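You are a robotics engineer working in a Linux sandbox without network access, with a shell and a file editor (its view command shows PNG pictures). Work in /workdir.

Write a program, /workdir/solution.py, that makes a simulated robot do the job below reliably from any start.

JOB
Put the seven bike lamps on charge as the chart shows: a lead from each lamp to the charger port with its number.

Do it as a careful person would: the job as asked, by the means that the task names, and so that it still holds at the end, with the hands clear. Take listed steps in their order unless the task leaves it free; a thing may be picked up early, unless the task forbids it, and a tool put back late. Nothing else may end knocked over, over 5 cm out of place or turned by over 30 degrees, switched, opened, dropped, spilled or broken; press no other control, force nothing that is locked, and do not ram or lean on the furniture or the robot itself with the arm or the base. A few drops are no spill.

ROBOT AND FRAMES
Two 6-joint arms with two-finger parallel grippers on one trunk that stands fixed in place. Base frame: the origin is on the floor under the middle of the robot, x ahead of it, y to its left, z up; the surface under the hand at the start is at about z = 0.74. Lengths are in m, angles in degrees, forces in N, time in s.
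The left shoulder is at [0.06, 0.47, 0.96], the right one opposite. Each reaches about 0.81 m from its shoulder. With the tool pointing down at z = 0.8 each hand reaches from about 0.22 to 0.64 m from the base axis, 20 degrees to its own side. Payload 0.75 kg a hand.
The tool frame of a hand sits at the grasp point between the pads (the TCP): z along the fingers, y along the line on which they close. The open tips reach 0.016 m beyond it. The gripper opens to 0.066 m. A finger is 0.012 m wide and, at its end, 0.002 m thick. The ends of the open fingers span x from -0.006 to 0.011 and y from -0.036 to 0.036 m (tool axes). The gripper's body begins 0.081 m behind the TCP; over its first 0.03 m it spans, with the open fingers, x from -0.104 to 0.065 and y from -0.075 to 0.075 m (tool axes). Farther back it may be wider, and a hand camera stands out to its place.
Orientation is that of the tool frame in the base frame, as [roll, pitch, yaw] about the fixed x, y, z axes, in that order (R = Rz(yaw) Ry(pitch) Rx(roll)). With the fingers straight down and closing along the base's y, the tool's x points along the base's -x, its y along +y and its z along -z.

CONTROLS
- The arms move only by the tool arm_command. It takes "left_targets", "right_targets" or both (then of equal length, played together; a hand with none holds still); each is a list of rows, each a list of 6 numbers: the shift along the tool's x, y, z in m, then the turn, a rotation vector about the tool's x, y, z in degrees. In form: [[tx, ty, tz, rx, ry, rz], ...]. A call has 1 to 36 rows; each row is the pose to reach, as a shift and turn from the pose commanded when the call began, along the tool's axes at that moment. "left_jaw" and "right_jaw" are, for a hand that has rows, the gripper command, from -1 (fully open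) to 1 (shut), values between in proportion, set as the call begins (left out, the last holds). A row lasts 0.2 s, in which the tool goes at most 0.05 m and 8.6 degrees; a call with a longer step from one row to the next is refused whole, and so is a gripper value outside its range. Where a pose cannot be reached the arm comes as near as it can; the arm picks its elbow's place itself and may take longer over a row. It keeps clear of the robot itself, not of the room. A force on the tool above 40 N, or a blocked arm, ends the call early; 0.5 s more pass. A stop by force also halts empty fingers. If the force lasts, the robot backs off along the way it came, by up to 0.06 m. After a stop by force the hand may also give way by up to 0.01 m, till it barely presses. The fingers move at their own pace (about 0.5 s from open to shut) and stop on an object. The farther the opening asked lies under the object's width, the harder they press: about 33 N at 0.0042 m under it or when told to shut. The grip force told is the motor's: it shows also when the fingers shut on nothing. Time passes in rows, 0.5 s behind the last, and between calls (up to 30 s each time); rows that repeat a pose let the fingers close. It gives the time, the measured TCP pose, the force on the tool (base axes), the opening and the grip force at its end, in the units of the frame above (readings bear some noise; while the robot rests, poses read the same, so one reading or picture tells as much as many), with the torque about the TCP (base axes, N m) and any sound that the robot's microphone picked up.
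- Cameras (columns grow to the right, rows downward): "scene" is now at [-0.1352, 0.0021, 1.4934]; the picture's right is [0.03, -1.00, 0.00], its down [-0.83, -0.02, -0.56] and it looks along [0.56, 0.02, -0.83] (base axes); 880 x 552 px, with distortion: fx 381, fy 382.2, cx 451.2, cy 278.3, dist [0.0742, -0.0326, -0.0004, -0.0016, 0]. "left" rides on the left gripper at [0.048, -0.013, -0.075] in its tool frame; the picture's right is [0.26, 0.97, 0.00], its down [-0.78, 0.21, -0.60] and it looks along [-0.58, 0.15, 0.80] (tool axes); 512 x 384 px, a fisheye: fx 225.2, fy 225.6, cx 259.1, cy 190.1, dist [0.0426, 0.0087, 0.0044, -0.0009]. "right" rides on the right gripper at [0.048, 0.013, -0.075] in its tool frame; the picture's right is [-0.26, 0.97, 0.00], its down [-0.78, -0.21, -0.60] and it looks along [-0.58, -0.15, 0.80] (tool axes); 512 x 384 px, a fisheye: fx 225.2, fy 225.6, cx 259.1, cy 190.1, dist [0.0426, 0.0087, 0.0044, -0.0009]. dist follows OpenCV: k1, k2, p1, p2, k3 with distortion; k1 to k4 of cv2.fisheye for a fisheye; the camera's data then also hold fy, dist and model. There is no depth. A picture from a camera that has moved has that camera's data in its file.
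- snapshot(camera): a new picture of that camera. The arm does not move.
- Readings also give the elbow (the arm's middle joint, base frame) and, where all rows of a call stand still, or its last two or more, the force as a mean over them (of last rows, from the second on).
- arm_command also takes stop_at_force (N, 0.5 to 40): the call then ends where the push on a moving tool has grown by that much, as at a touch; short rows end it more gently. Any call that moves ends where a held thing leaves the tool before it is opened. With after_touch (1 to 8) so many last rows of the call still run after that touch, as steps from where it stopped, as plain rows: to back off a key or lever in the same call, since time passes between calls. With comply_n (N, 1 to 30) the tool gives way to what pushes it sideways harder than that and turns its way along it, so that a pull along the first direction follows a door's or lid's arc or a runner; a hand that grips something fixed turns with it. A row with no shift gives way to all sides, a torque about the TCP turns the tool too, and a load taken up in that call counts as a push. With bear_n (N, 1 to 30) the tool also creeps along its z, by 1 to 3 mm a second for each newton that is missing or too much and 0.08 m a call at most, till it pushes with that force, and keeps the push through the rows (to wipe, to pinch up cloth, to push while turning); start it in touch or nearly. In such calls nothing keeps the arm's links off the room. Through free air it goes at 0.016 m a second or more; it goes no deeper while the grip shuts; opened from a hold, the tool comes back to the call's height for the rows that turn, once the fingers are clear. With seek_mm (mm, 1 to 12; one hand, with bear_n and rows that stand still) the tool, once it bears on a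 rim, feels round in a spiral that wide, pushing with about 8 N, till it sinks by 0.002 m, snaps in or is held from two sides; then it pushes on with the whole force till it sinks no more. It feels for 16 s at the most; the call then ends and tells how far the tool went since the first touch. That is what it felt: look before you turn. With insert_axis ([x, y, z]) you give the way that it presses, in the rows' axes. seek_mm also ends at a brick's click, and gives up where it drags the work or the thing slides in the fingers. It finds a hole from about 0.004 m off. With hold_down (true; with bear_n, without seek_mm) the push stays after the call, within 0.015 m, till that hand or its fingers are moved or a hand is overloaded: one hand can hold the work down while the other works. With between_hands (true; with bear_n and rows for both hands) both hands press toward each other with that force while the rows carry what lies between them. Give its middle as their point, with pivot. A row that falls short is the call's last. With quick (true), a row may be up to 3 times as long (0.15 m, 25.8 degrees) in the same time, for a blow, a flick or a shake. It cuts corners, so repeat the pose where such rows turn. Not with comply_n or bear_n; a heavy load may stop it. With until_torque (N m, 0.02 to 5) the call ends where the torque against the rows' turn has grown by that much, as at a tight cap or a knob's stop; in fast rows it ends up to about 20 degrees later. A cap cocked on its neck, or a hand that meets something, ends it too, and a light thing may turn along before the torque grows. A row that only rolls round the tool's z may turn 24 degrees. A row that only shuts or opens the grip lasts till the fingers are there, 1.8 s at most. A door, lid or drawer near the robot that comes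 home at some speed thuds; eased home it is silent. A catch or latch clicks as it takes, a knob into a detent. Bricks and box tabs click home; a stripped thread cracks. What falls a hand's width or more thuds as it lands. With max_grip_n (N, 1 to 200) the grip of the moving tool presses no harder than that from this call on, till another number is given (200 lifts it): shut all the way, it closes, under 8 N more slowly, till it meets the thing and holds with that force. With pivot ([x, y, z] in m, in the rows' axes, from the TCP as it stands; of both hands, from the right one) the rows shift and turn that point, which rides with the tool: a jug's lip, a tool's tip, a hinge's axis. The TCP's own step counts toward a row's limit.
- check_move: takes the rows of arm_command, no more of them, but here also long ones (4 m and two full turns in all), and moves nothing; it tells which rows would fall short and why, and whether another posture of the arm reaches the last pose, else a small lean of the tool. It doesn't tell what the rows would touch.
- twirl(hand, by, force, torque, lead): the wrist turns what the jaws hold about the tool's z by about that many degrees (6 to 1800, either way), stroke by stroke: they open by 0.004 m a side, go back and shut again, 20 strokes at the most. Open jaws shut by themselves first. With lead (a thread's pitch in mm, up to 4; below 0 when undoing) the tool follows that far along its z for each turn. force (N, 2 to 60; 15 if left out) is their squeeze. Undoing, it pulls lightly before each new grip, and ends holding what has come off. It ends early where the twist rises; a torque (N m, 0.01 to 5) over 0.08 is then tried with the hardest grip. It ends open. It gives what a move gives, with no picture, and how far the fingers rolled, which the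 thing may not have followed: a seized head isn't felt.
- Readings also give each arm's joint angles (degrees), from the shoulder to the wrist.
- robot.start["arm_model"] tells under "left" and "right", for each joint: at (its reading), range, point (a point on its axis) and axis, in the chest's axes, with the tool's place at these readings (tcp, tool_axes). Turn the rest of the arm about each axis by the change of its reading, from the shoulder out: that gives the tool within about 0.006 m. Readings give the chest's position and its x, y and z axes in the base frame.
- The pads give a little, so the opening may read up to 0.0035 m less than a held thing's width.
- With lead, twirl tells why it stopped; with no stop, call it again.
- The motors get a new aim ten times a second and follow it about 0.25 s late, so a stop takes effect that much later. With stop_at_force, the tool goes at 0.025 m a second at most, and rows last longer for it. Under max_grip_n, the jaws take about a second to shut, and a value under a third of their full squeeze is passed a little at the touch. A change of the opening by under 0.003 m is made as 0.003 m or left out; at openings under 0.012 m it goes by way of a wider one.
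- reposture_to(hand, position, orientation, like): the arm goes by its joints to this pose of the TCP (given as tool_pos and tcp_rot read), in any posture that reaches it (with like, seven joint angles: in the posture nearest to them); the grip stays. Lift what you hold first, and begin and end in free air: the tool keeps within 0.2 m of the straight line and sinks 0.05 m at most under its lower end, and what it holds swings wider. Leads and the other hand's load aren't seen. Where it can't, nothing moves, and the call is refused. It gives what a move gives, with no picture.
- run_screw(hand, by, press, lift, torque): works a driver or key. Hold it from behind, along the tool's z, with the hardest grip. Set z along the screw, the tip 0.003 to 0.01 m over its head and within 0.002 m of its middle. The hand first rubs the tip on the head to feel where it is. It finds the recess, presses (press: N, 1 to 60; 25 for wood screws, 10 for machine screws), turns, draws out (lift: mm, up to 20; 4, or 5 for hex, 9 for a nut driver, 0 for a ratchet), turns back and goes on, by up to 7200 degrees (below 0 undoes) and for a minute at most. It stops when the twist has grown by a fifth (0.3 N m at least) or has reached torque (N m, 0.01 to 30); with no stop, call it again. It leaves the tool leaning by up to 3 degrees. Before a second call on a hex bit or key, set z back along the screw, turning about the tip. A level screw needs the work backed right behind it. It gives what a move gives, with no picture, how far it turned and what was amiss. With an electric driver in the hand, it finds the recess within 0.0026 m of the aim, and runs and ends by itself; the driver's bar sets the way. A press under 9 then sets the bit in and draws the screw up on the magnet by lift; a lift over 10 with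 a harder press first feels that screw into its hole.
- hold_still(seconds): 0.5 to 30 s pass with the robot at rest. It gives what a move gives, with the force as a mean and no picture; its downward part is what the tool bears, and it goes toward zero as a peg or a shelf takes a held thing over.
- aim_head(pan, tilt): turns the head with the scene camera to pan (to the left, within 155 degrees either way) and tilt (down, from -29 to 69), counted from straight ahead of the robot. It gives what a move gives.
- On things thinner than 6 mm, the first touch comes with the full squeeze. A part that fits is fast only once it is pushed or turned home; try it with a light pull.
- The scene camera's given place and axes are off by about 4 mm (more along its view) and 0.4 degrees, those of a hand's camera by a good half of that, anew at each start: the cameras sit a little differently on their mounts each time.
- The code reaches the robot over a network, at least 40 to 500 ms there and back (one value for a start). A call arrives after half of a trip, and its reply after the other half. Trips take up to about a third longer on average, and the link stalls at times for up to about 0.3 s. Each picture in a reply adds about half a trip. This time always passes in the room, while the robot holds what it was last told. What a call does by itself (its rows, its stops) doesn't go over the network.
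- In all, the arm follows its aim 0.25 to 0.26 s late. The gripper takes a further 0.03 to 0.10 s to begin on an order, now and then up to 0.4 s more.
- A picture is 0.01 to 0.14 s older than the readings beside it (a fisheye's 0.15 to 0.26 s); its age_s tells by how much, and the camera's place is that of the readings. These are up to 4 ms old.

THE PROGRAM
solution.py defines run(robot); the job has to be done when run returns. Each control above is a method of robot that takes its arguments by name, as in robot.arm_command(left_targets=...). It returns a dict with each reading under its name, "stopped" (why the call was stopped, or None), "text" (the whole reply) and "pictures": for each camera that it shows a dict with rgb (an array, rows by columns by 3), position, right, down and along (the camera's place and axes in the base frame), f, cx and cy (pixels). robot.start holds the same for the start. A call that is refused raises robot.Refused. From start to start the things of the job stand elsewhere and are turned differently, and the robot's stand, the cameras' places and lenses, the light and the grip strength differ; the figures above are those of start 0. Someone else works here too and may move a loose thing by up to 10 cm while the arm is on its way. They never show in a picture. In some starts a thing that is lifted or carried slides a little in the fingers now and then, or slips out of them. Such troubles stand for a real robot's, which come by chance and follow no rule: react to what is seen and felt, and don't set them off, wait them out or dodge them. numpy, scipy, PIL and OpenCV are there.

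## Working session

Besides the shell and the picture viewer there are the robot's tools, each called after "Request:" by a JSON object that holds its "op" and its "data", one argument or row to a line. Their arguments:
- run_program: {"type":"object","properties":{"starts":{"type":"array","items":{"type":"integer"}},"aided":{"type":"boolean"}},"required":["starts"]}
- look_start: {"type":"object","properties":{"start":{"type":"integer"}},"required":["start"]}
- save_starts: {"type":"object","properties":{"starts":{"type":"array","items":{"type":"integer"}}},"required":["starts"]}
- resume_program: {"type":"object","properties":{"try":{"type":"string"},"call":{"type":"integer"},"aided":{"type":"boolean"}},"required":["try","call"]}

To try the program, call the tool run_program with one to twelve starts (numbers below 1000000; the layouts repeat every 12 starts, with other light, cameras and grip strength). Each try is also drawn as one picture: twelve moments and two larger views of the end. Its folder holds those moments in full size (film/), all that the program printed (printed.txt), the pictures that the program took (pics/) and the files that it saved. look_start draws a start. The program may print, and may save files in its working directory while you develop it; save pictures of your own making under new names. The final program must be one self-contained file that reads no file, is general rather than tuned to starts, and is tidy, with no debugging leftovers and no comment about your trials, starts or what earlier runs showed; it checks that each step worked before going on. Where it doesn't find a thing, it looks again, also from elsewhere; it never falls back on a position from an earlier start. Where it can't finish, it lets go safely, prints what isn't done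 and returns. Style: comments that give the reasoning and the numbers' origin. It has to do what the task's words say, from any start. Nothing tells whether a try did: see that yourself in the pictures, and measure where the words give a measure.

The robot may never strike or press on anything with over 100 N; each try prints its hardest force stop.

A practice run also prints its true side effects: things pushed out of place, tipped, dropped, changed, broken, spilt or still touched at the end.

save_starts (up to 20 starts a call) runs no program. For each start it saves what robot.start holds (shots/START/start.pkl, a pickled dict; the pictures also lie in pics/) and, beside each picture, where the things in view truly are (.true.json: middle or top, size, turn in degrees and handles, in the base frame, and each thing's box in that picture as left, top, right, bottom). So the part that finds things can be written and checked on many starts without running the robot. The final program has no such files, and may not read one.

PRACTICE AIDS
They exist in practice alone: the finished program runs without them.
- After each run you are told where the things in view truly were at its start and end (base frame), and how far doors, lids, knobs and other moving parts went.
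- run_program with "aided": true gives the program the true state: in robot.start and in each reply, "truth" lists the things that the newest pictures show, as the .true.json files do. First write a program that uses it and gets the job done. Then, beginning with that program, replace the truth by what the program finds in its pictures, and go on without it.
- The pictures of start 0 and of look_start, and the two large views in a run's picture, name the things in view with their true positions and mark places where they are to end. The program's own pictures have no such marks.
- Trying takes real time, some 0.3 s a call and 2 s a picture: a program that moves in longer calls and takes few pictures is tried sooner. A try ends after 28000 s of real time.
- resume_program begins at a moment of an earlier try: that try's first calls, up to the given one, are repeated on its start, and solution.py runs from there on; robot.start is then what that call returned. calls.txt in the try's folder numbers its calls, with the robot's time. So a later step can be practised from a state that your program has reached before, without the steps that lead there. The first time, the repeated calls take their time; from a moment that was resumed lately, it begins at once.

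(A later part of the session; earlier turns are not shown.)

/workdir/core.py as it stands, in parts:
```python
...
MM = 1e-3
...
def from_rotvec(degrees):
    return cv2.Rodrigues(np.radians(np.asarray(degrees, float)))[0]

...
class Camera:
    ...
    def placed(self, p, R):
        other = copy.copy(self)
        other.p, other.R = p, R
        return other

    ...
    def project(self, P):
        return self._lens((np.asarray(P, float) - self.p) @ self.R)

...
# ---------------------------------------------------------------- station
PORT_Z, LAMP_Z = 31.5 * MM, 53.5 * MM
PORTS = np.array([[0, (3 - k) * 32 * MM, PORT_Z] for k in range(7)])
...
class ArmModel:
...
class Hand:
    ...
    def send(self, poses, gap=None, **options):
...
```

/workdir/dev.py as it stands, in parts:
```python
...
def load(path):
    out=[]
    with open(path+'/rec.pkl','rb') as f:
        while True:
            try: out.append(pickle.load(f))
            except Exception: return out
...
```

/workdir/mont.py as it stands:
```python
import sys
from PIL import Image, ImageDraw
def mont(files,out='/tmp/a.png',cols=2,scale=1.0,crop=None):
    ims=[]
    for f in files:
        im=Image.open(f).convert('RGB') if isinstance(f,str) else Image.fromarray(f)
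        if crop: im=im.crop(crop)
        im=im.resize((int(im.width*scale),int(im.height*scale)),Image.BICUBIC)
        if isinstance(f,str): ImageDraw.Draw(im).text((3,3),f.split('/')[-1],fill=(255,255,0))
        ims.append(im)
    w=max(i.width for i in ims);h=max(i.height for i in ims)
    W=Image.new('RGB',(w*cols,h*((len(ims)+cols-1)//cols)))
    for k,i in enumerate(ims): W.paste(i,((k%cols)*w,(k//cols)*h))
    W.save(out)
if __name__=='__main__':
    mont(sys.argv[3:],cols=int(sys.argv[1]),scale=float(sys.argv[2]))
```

```bash
cd /workdir
sed -i 's/PORT_Z, LAMP_Z = 31.5 \* MM, 53.5 \* MM/PORT_Z, LAMP_Z = 30 * MM, 52 * MM/' core.py
ls runs; python - <<'EOF'
import pickle,glob
for d in sorted(glob.glob('/workdir/runs/00[45]*')):
    L=pickle.load(open(d+'/log.pkl','rb'))
    print(d,[(e['cam'][0],e['tag']) for e in L if e['kind']=='pic'][:30])
EOF
python - <<'EOF'
import sys; sys.path.insert(0,'/workdir')
import pickle, numpy as np
from mont import mont
ims=[pickle.load(open(f'/workdir/shots/{i}/start.pkl','rb'))['pictures']['scene']['rgb'][150:370,230:680] for i in range(12)]
mont(ims,cols=3,scale=1.1)
EOF
```

```text
002_start0
003_start0
004_start13
004_start14
004_start15
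004_start21
005_start13
005_start21
006_start10
006_start14
007_start14
008_start14
009_start12
009_start13
009_start14
009_start15
009_start16
009_start17
/workdir/runs/004_start13 [('s', ''), ('l', ''), ('r', ''), ('l', ''), ('r', ''), ('l', ''), ('r', ''), ('l', ''), ('r', '')]
/workdir/runs/004_start14 [('s', ''), ('l', ''), ('r', ''), ('l', ''), ('r', ''), ('l', ''), ('r', ''), ('l', ''), ('r', '')]
/workdir/runs/004_start15 [('s', ''), ('l', ''), ('r', ''), ('l', ''), ('r', ''), ('l', ''), ('r', ''), ('l', ''), ('r', '')]
/workdir/runs/004_start21 [('s', ''), ('l', ''), ('r', ''), ('l', ''), ('r', ''), ('l', ''), ('r', ''), ('l', ''), ('r', '')]
/workdir/runs/005_start13 [('s', ''), ('s', ''), ('s', ''), ('s', ''), ('s', ''), ('l', ''), ('r', ''), ('l', ''), ('r', ''), ('l', ''), ('r', ''), ('l', ''), ('r', ''), ('l', ''), ('r', ''), ('l', ''), ('r', ''), ('l', ''), ('r', ''), ('l', ''), ('r', ''), ('l', ''), ('r', ''), ('l', ''), ('r', ''), ('l', ''), ('r', ''), ('l', ''), ('r', '')]
/workdir/runs/005_start21 [('s', ''), ('s', ''), ('s', ''), ('s', ''), ('s', ''), ('l', ''), ('r', ''), ('l', ''), ('r', ''), ('l', ''), ('r', ''), ('l', ''), ('r', ''), ('l', ''), ('r', ''), ('l', ''), ('r', ''), ('l', ''), ('r', ''), ('l', ''), ('r', ''), ('l', ''), ('r', ''), ('l', ''), ('r', ''), ('l', ''), ('r', ''), ('l', ''), ('r', '')]
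```

View /tmp/a.png

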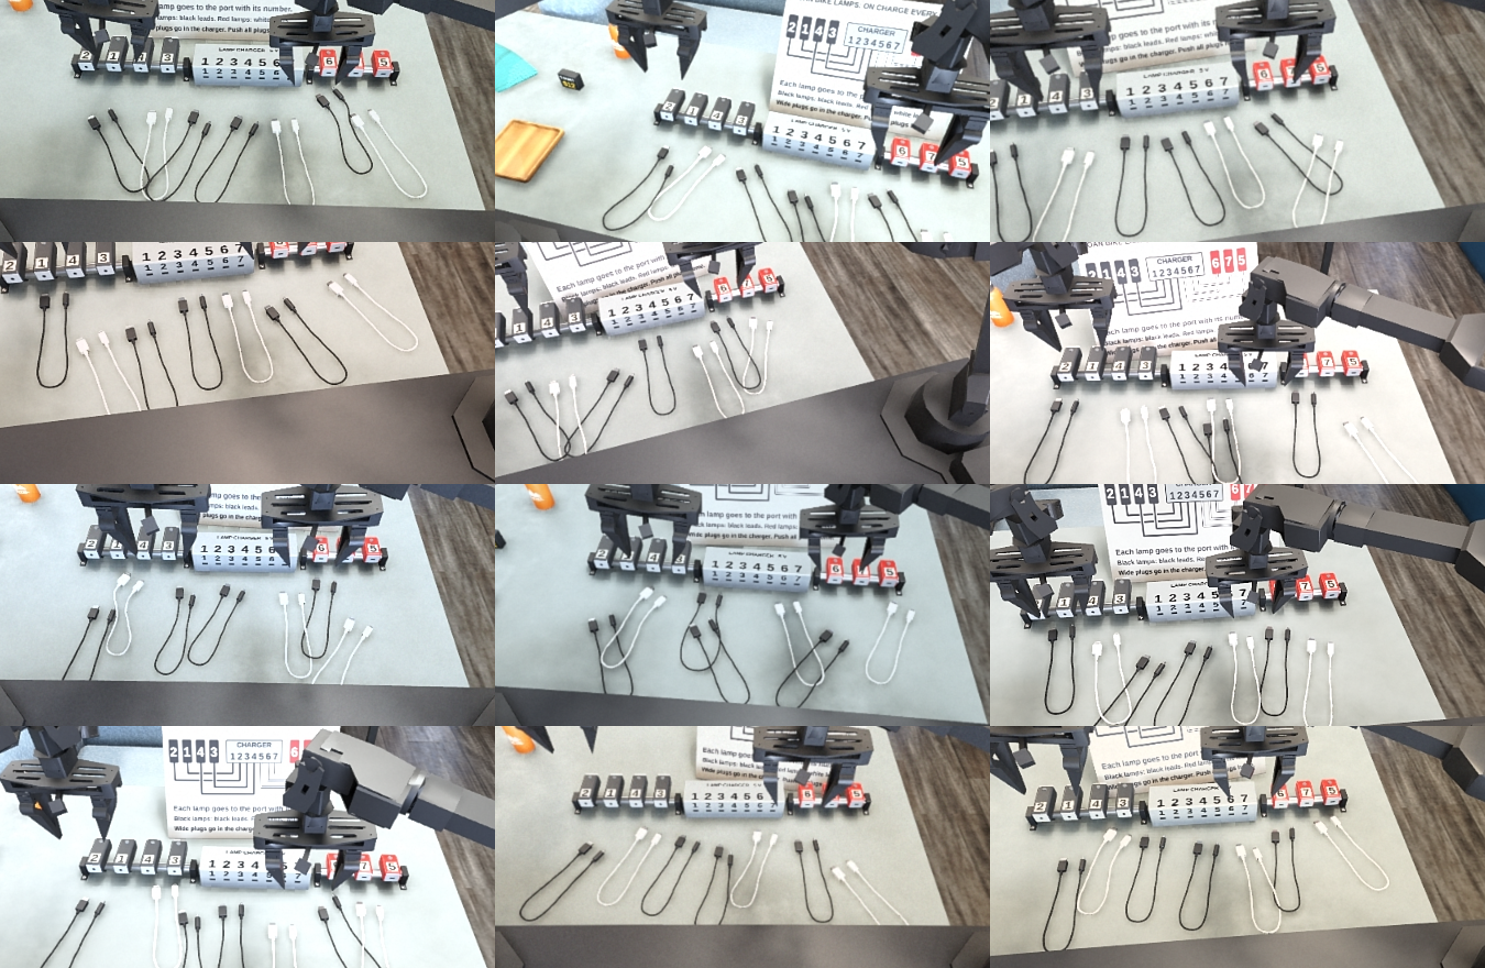

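```bash
cd /workdir; python - <<'EOF'
import pickle, numpy as np
from mont import mont
from scipy.spatial.transform import Rotation
ims=[]
for d in ('004_start13','004_start21'):
    L=[e for e in pickle.load(open(f'runs/{d}/log.pkl','rb')) if e['kind']=='pic' and e['cam']!='scene']
    for e in L[:6]:
        ims.append(e['pic']['rgb'][::-1,::-1].copy()); print(e['cam'],e['r'][e['cam']+'_tool_pos'],e['r'][e['cam']+'_tcp_rot'],e['pic']['rgb'].mean().round(1),np.median(e['pic']['rgb']))
mont(ims,cols=4,scale=0.75)
EOF
```

```text
left [0.3975, 0.2222, 0.8994] [-179.8, -0.1, -180.0] 132.9 159.0
right [0.3988, -0.1386, 0.8996] [179.7, -0.4, -179.8] 126.8 152.0
left [0.4422, 0.2187, 0.8353] [-179.5, 30.4, -179.5] 121.0 132.0
right [0.4419, -0.137, 0.8361] [178.9, 30.2, 178.9] 98.4 97.0
left [0.4967, 0.2205, 0.8023] [179.9, 29.8, -179.9] 128.9 132.0
right [0.4972, -0.1906, 0.8008] [179.7, 29.6, 179.4] 109.8 103.0
left [0.3979, 0.221, 0.9012] [-179.8, 0.1, 180.0] 124.4 146.0
right [0.3983, -0.1415, 0.9031] [179.7, -0.1, 180.0] 145.0 170.0
left [0.4435, 0.2206, 0.8361] [-179.4, 30.6, -179.4] 124.9 136.0
right [0.4414, -0.1391, 0.8359] [179.1, 30.1, 179.2] 122.0 121.0
left [0.498, 0.2218, 0.8024] [179.8, 29.9, 180.0] 118.8 125.0
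right [0.4997, -0.1917, 0.8003] [179.5, 29.7, 179.5] 106.5 91.0
```

View /tmp/a.png

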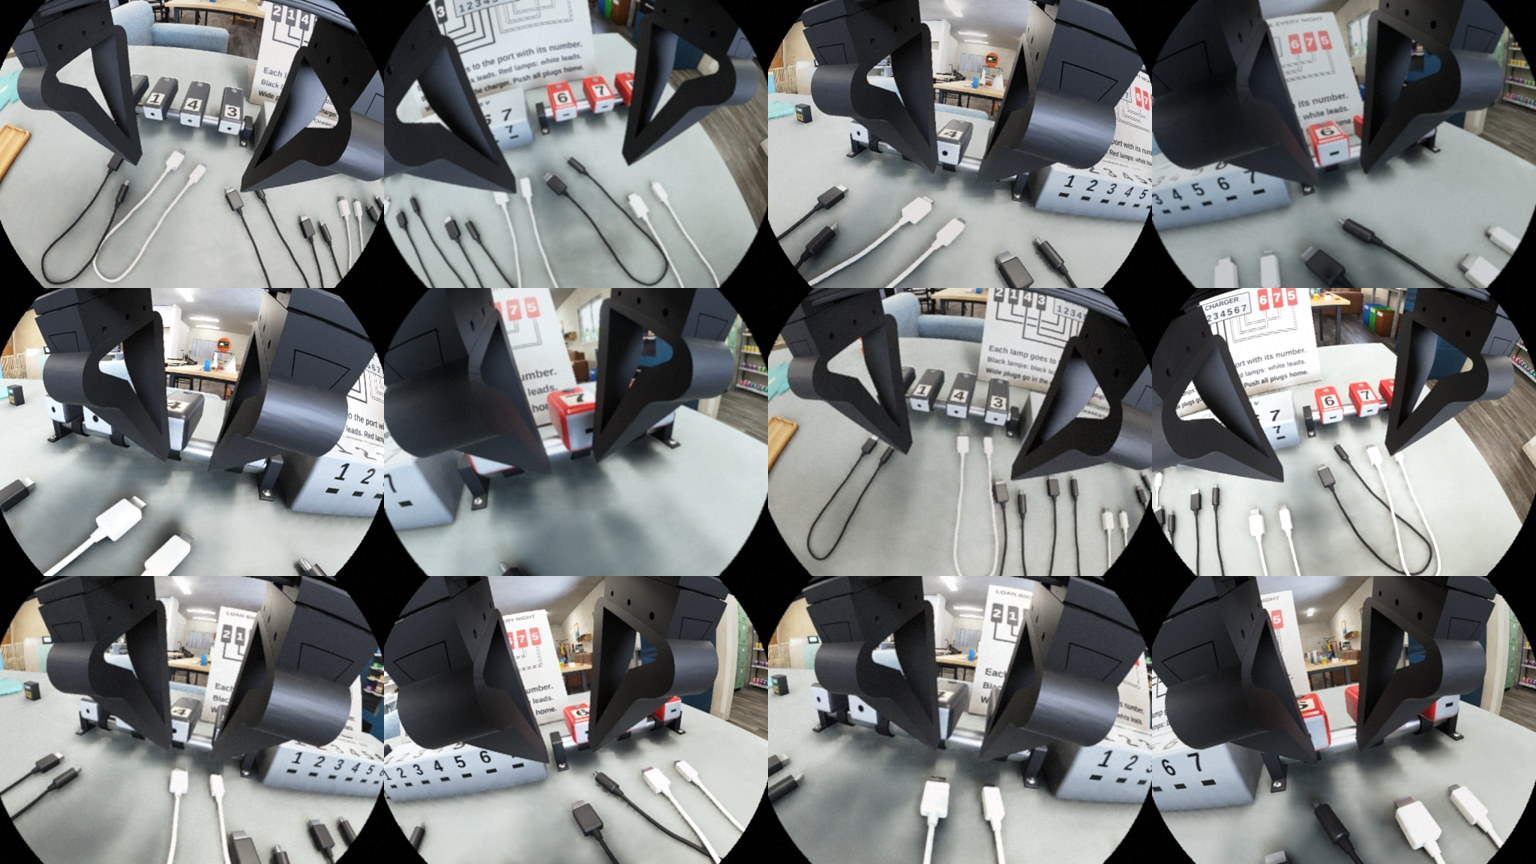

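```bash
cd /workdir; python - <<'EOF'
import pickle, numpy as np
from mont import mont
ims=[]
for i in range(12):
    s=pickle.load(open(f'/workdir/shots/{i}/start.pkl','rb'))
    for c in ('left','right'):
        ims.append(s['pictures'][c]['rgb'][::-1,::-1][150:].copy())
mont(ims,cols=4,scale=0.75)
EOF
```

```text
(no output)
```

View /tmp/a.png

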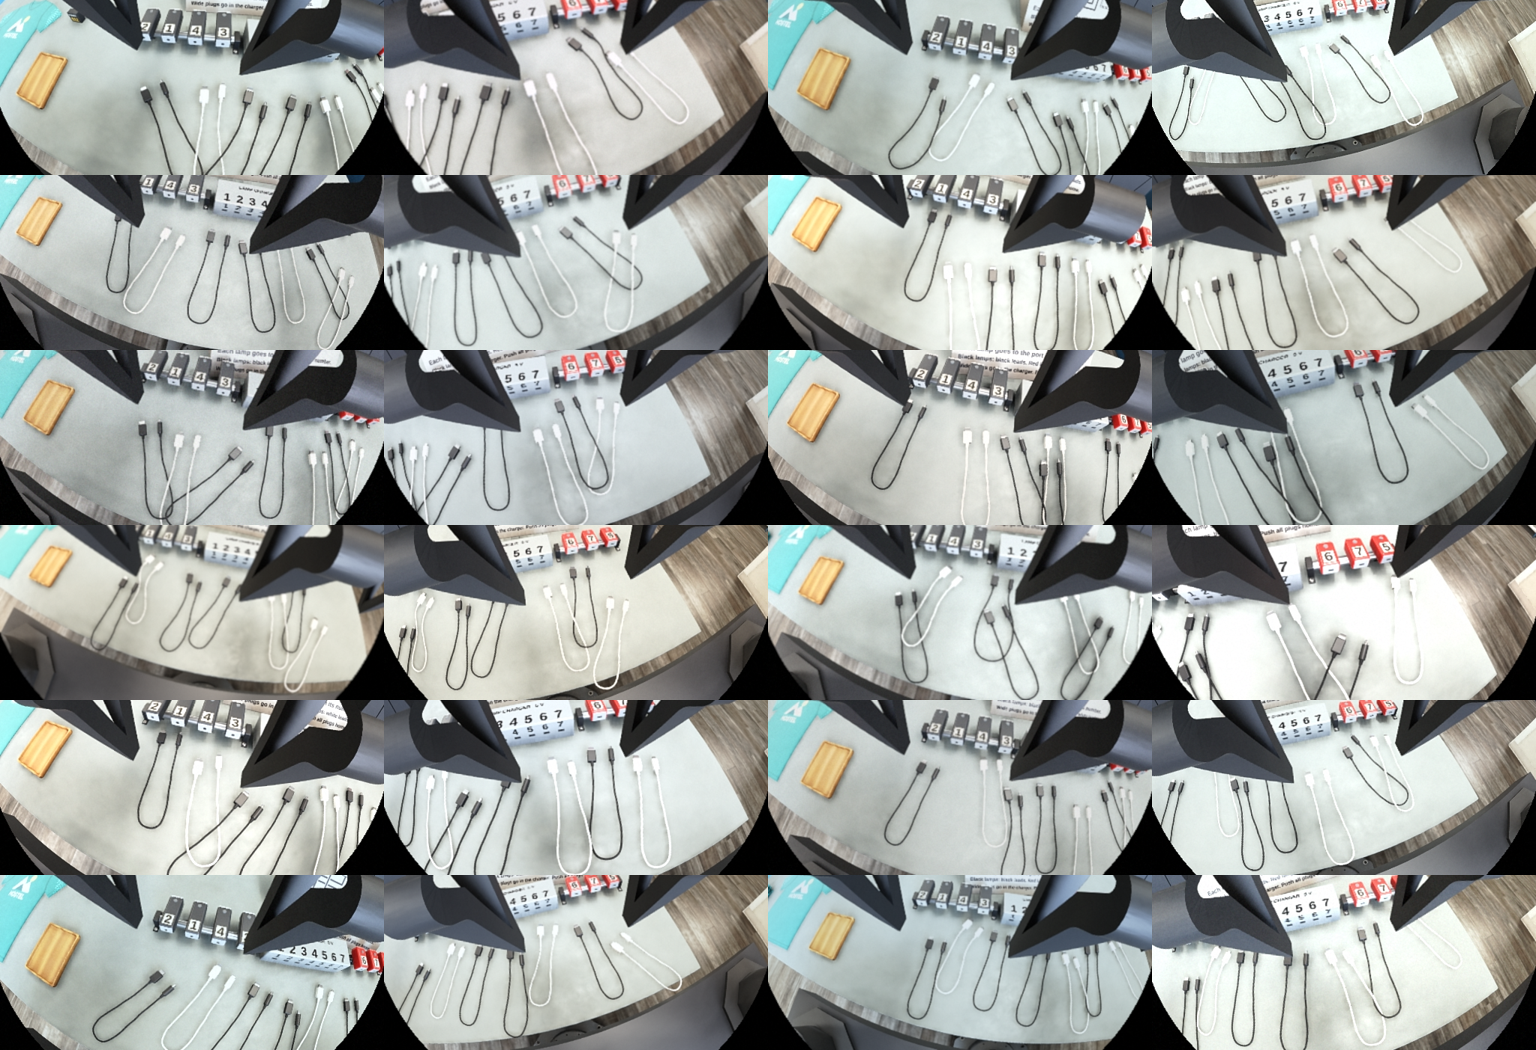

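```bash
cd /workdir; python - <<'EOF'
import dev, numpy as np
from mont import mont
ims=[]
for d in ('009_start12','009_start15','009_start13','009_start16'):
    R=dev.load('runs/'+d)
    for i in (11,14,16,22,24):
        im=R[i][2]['pictures']['left']['rgb'][::-1,::-1]
        ims.append((255*(im[140:260,205:325]/255.)**0.7).astype(np.uint8))
mont(ims,cols=5,scale=2.5)
EOF
```

```text
(no output)
```

View /tmp/a.png

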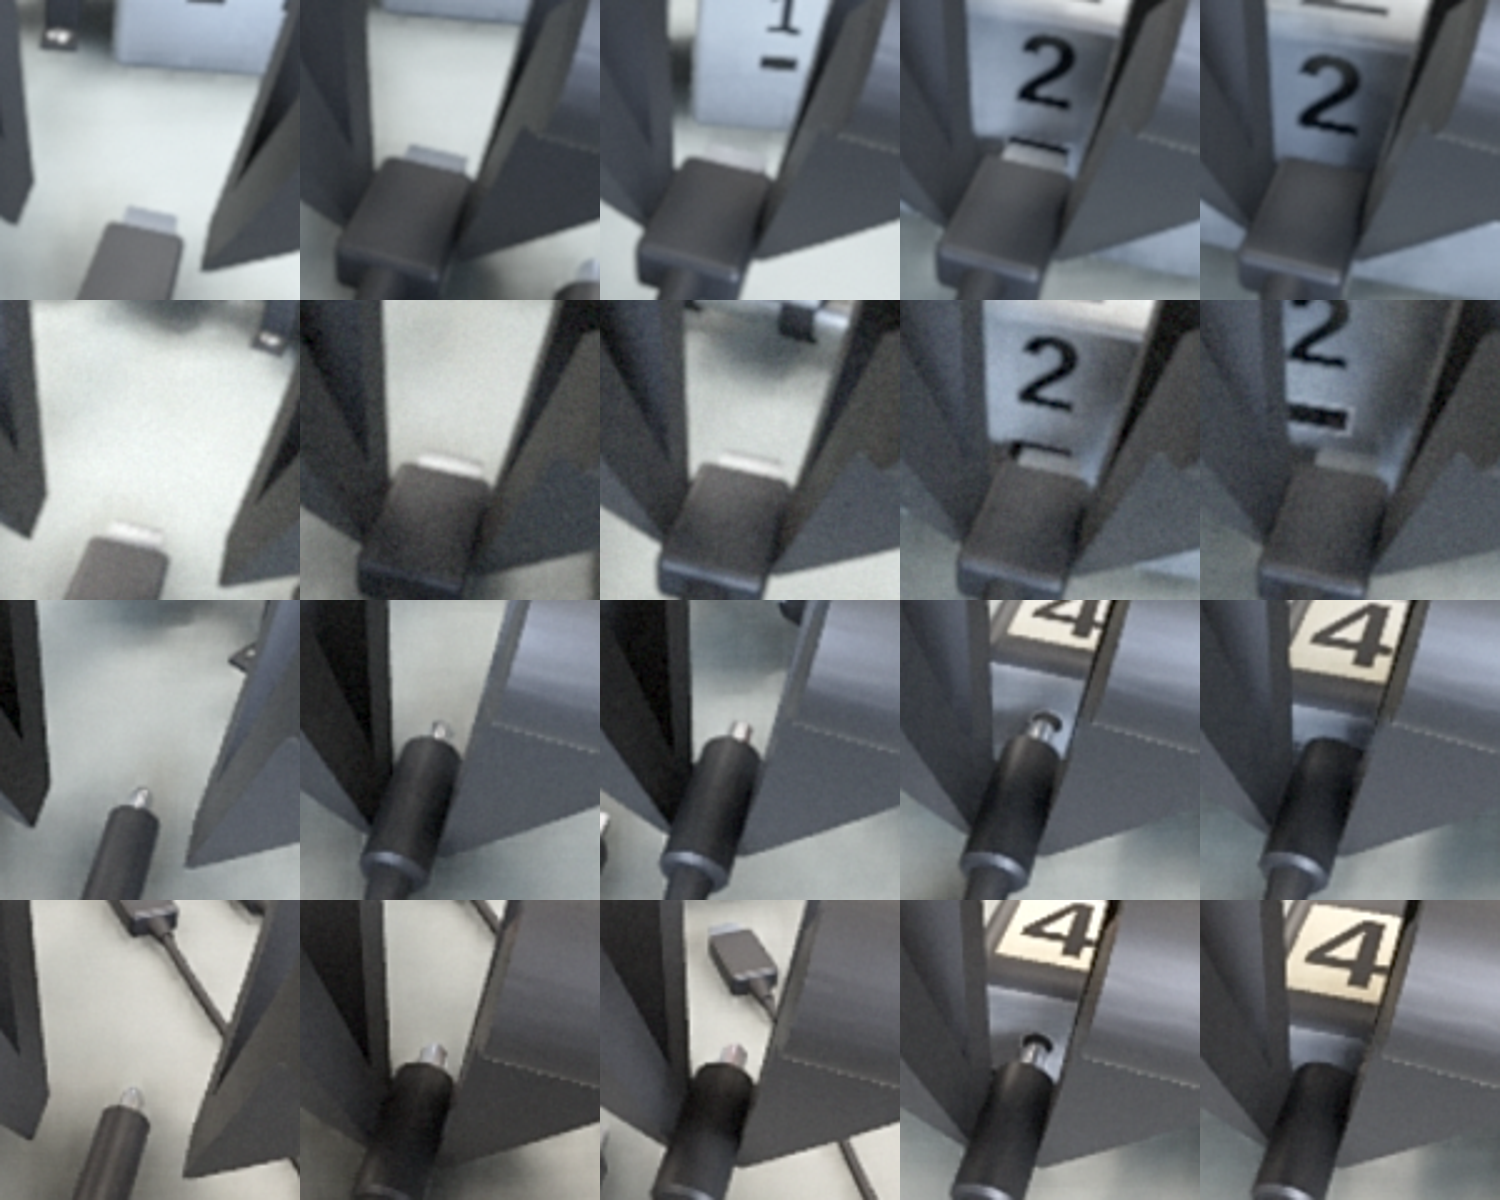

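```bash
cd /workdir; python - <<'EOF'
import dev, numpy as np, pickle
from mont import mont
print(dev.load('runs/009_start15')[23][2]['text'][-900:])
ims=[]
for i,c in ((3,'left'),(7,'right')):
    s=pickle.load(open(f'/workdir/shots/{i}/start.pkl','rb'))
    ims.append((255*(s['pictures'][c]['rgb'][::-1,::-1]/255.)**0.7).astype(np.uint8))
R=dev.load('runs/009_start12'); ims.append((255*(R[9][2]['pictures']['left']['rgb'][::-1,::-1]/255.)**0.7).astype(np.uint8))
ims.append((255*(R[11][2]['pictures']['left']['rgb'][::-1,::-1]/255.)**0.7).astype(np.uint8))
mont(ims,cols=2,scale=1.5)
EOF
```

```text
0.7773]
left_tcp_rot: [179.1, 17.7, 174.1]
left_wrist_force: [-19.4, 7.9, -2.3]
left_mean force: [-11.64, 3.1, 0.78]
left_torque: [-0.01, 0.11, 0.12]
left_finger_gap: 0.0168
left_grip_force: 33.3
left_joint angles: [47.5, 54.6, 0.0, 58.4, -15.1, 55.2, 49.1]
left_elbow: [0.248, 0.264, 1.085]
right_tool_pos: [0.3277, -0.3492, 0.9515]
right_tcp_rot: [179.2, 0.3, 179.9]
right_wrist_force: [1.1, -0.4, 0.9]
right_mean force: [1.16, 0.44, 0.18]
right_torque: [-0.01, 0.04, 0.0]
right_finger_gap: 0.066
right_grip_force: 0.0
right_joint angles: [23.9, -8.6, 0.0, 121.0, 0.7, 67.1, 23.7]
right_elbow: [0.0731, -0.4642, 1.266]
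left joints allow a turn about the tool's z of: [220.0, -120.0]
the left tool went since the first touch: [0.0009, 0.0006, -0.0074]
chest position: [-0.0001, 0.0002, 0.9599]
chest axes: [[1.0, 0.0, 0.0002], [0.0, 1.0, -0.0001], [-0.0002, 0.0001, 1.0]]
head pan, tilt: [8.3, 55.6]
```

View /tmp/a.png

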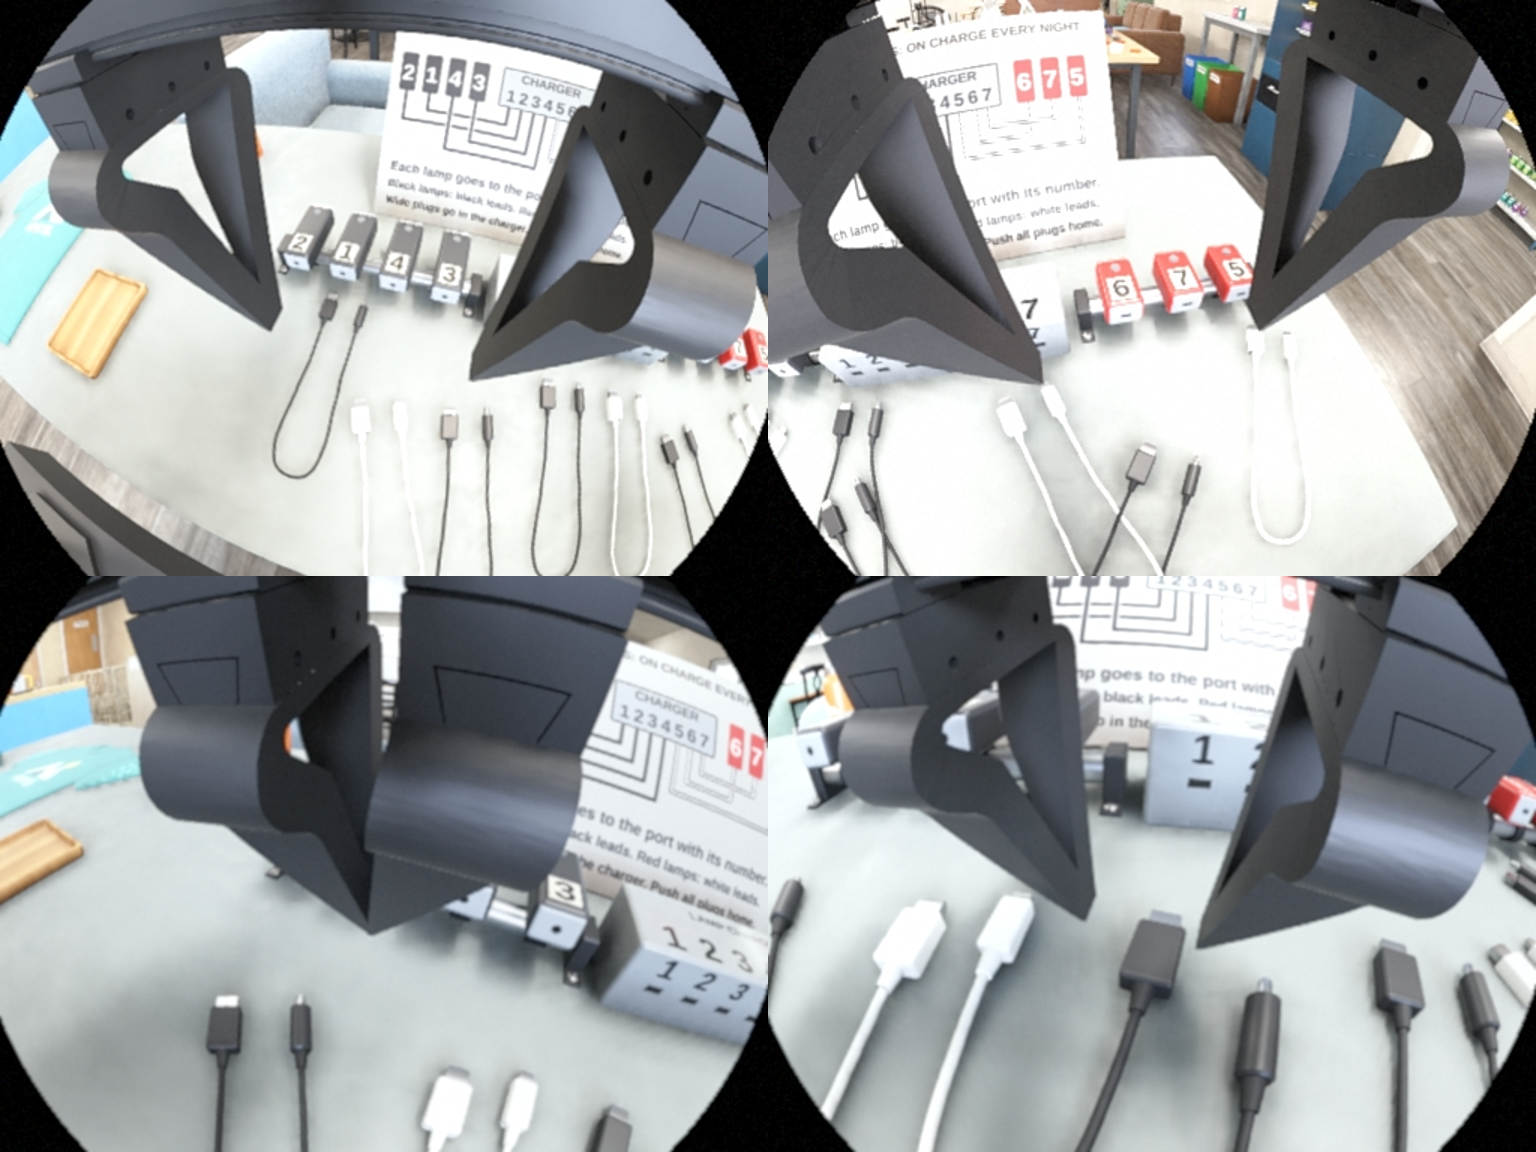

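```bash
cd /workdir; cat > t6.py <<'EOF'
from core import *
import pickle, dev, glob
from mont import mont
np.set_printoptions(precision=2,suppress=True,linewidth=200)
# data: (camera in tool frame, gap, group)
D=[]
def toolcam(pic,start,side):
    m=ArmModel(side,start); return Camera(pic).placed(m.mount_p,m.mount_R)
for i in range(12):
    s=pickle.load(open(f'shots/{i}/start.pkl','rb'))
    for side in ('left','right'): D.append((toolcam(s['pictures'][side],s,side),s[side+'_finger_gap'],f'{i}{side}'))
for d in sorted(glob.glob('runs/009*')):
    R=dev.load(d); s=R[0][2]; last=s
    for side in ('left','right'): D.append((toolcam(s['pictures'][side],s,side),s[side+'_finger_gap'],d+side))
    for i,e in enumerate(R[1:12],1):
        if e[0]=='arm_command': last=e[2]
        elif i in (9,11):
            side=e[1]['camera']; D.append((toolcam(e[2]['pictures'][side],s,side),last[side+'_finger_gap'],d+side))
pickle.dump(D,open('/tmp/fing.pkl','wb'))
print(len(D)); print(D[0][0].p*1000,D[1][0].p*1000,D[2][0].p*1000,[d[1] for d in D[24:32]])
ims=[]
for c,g,n in D[:2]+D[24:28]:
    im=cv2.resize((255*(c.rgb/255.)**0.6).astype(np.uint8),None,fx=3,fy=3,interpolation=cv2.INTER_CUBIC)
    for sg in (1,-1):
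        for x in (-6,0,6,11):
            u=c.project(np.array([x*MM,sg*g/2,0.016])); cv2.circle(im,tuple(np.round(u*3+1).astype(int)),2,(255,0,0),-1)
    ims.append(im[::-1,::-1][450:850,450:1150].copy())
mont(ims,cols=2)
EOF
python t6.py
```

```text
48
[ 47.37 -12.48 -74.96] [ 47.31  11.65 -74.94] [ 48.32 -12.5  -74.57] [0.066, 0.066, 0.0, 0.034, 0.066, 0.066, 0.0, 0.0281]
```

View /tmp/a.png

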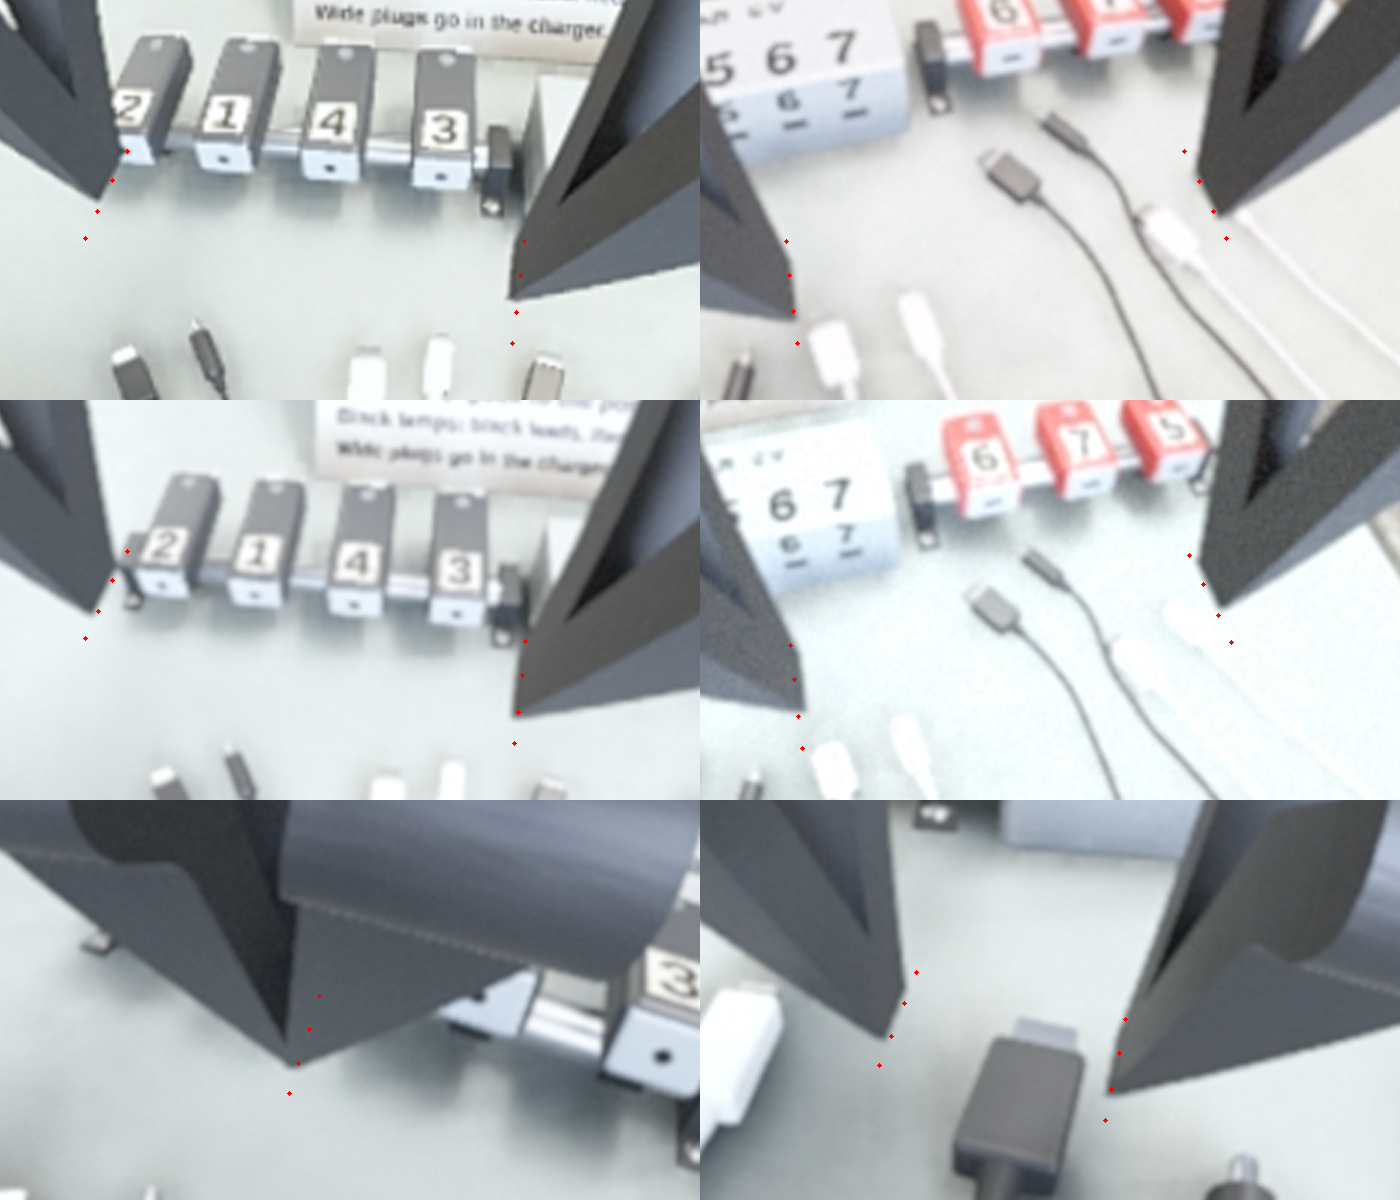

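```bash
cd /workdir; cat > t7.py <<'EOF'
from core import *
import pickle
from mont import mont
np.set_printoptions(precision=2,suppress=True,linewidth=200)
D=pickle.load(open('/tmp/fing.pkl','rb')); groups=sorted(set(d[2] for d in D))
# geometry: apex(x,y,z) , front corner(x,y,z), outer edge dir (dx,dy per -z), inner front edge dir (dx,dy)
G0=np.array([5.5,0,16, -4,0,16, 0.3,0.6, -0.2,0.0])
T=np.linspace(0,1,12)[:,None]
def lines(G,gap,sg):
    A=G[:3]+[0,gap*500,0]; C=G[3:6]+[0,gap*500,0]; B=A+25*np.array([G[6],G[7],-1]); E=C+25*np.array([G[8],G[9],-1])
    L=[(B,A+(B-A)*0.1)]
    if gap>0.02: L+=[(A+(C-A)*0.2,A+(C-A)*0.8),(C+(E-C)*0.1,E)]
    return [(a+(b-a)*T)*[1,sg,1]*MM for a,b in L]
def cam(c,m): return c.placed(c.p+m[:3]*MM,from_rotvec(m[3:])@c.R)
def measure(G,M,r):
    out=[]
    for c,gap,g in D:
        cc=cam(c,M[groups.index(g)]); im=cv2.GaussianBlur(c.grey,(0,0),0.6)
        for sg in (1,-1):
            for k,P in enumerate(lines(G,gap,sg)):
                u=cc.project(P); t=np.gradient(u,axis=0); n=np.stack([t[:,1],-t[:,0]],1); n/=np.linalg.norm(n,axis=1)[:,None]
                inside=cc.project(np.array([0,sg*(gap/2+0.004),0.004])); 
                if ((u-inside)*n).sum()<0: n=-n
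                s=np.arange(-r,r+.01,0.25); uv=(u[:,None]+n[:,None]*s[None,:,None]).astype(np.float32)
                v=cv2.remap(im,uv[...,0],uv[...,1],cv2.INTER_CUBIC); d=v[:,6:]-v[:,:-6]; j=d.argmax(1); ok=(d.max(1)>40)&(j>0)&(j<d.shape[1]-1)
                out.append((c,gap,g,sg,k,u+n*s[j+3][:,None],n,ok))
    return out
G=G0.copy(); M=np.zeros((len(groups),6))
for r in (14,10,5,3):
    obs=measure(G,M,r)
    def res(z):
        G=z[:10]; M=z[10:].reshape(-1,6); o=[]
        for c,gap,g,sg,k,u,n,ok in obs: o.append((((cam(c,M[groups.index(g)]).project(lines(G,gap,sg)[k])-u)*n).sum(1)*ok)/0.5)
        return np.concatenate(o+[(M/[1.5,1.5,1.5,.2,.2,.2]).ravel(),(G-G0)/[3,.5,1,3,.5,1,1,1,1,.05]])
    from scipy.sparse import lil_matrix
    N=len(obs)*12; S=lil_matrix((N+M.size+10,10+M.size),dtype=int); S[:N,:10]=1
    for i,o in enumerate(obs): j=10+6*groups.index(o[2]); S[i*12:i*12+12,j:j+6]=1
    for i in range(M.size): S[N+i,10+i]=1
    for i in range(10): S[N+M.size+i,i]=1
    f=least_squares(res,np.r_[G,M.ravel()],loss='soft_l1',jac_sparsity=S,max_nfev=25,x_scale='jac'); G=f.x[:10]; M=f.x[10:].reshape(-1,6); print(G,np.median(np.abs(f.fun[:N][f.fun[:N]!=0]))*.5)
print(M.mean(0),M.std(0)); print(M[:,:3].T)
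ims=[]
for c,g,n in D[:2]+D[24:28]:
    im=cv2.resize((255*(c.rgb/255.)**0.6).astype(np.uint8),None,fx=3,fy=3,interpolation=cv2.INTER_CUBIC)
    for sg in (1,-1):
        for P in lines(G,g,sg):
            for u in cam(c,M[groups.index(n)]).project(P): cv2.circle(im,tuple(np.round(u*3+1).astype(int)),2,(255,0,0),-1)
    ims.append(im[::-1,::-1][400:800,400:1200].copy())
mont(ims,cols=2,scale=0.8)
EOF
time python t7.py
```

```text
[ 6.48 -0.   16.46 -3.93  0.2  16.09  0.23  0.22 -0.31  0.08] 0.22041391279252853
[ 8.    0.1  16.59 -1.79 -0.23 15.89  0.22  0.35 -0.35  0.1 ] 0.17139973157000554
[ 8.11  0.08 16.49 -1.83 -0.18 15.98  0.21  0.42 -0.34  0.09] 0.18813359948121922
[ 8.13  0.07 16.49 -1.81 -0.19 15.94  0.2   0.43 -0.34  0.09] 0.2055596505917502
[-0.03  0.57  0.1  -0.05 -0.    0.04] [1.87 1.59 2.09 0.15 0.06 0.2 ]
[[ 4.26  0.68  0.33  1.02 -2.16 -0.29  0.56 -1.28 -0.27 -3.1   3.38  0.61  0.7   0.15 -1.47 -1.44  2.68 -1.61  1.56 -0.22 -3.77 -0.31 -0.26 -3.43  1.03  2.75  0.86 -1.71 -1.91  0.62 -1.75  0.92
  -0.55  0.34  3.49 -1.44]
 [-1.35  0.42  1.03  1.91 -0.59  2.12  1.24 -2.02  3.82  0.34 -3.22 -1.03  0.9  -0.09  1.79 -0.36 -0.69  2.56  3.43  1.07  0.26  0.35  0.44  2.06 -0.36  1.24 -0.14 -2.3   1.91  0.01  3.17  1.07
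  -0.82  2.73 -0.96  0.61]
 [-1.39  0.07  0.57 -1.35  1.92 -2.42 -1.88  0.95  4.95  2.44 -5.12 -0.14 -0.53 -0.64  1.98  0.94 -1.06 -0.03 -0.63  2.95 -0.19 -2.08  0.11  2.06 -0.33 -0.79 -0.67  5.67  2.6  -0.98  0.05 -0.26
  -2.18  0.84 -3.25  1.29]]
real	0m28.309s
user	0m28.311s
sys	0m0.180s
```

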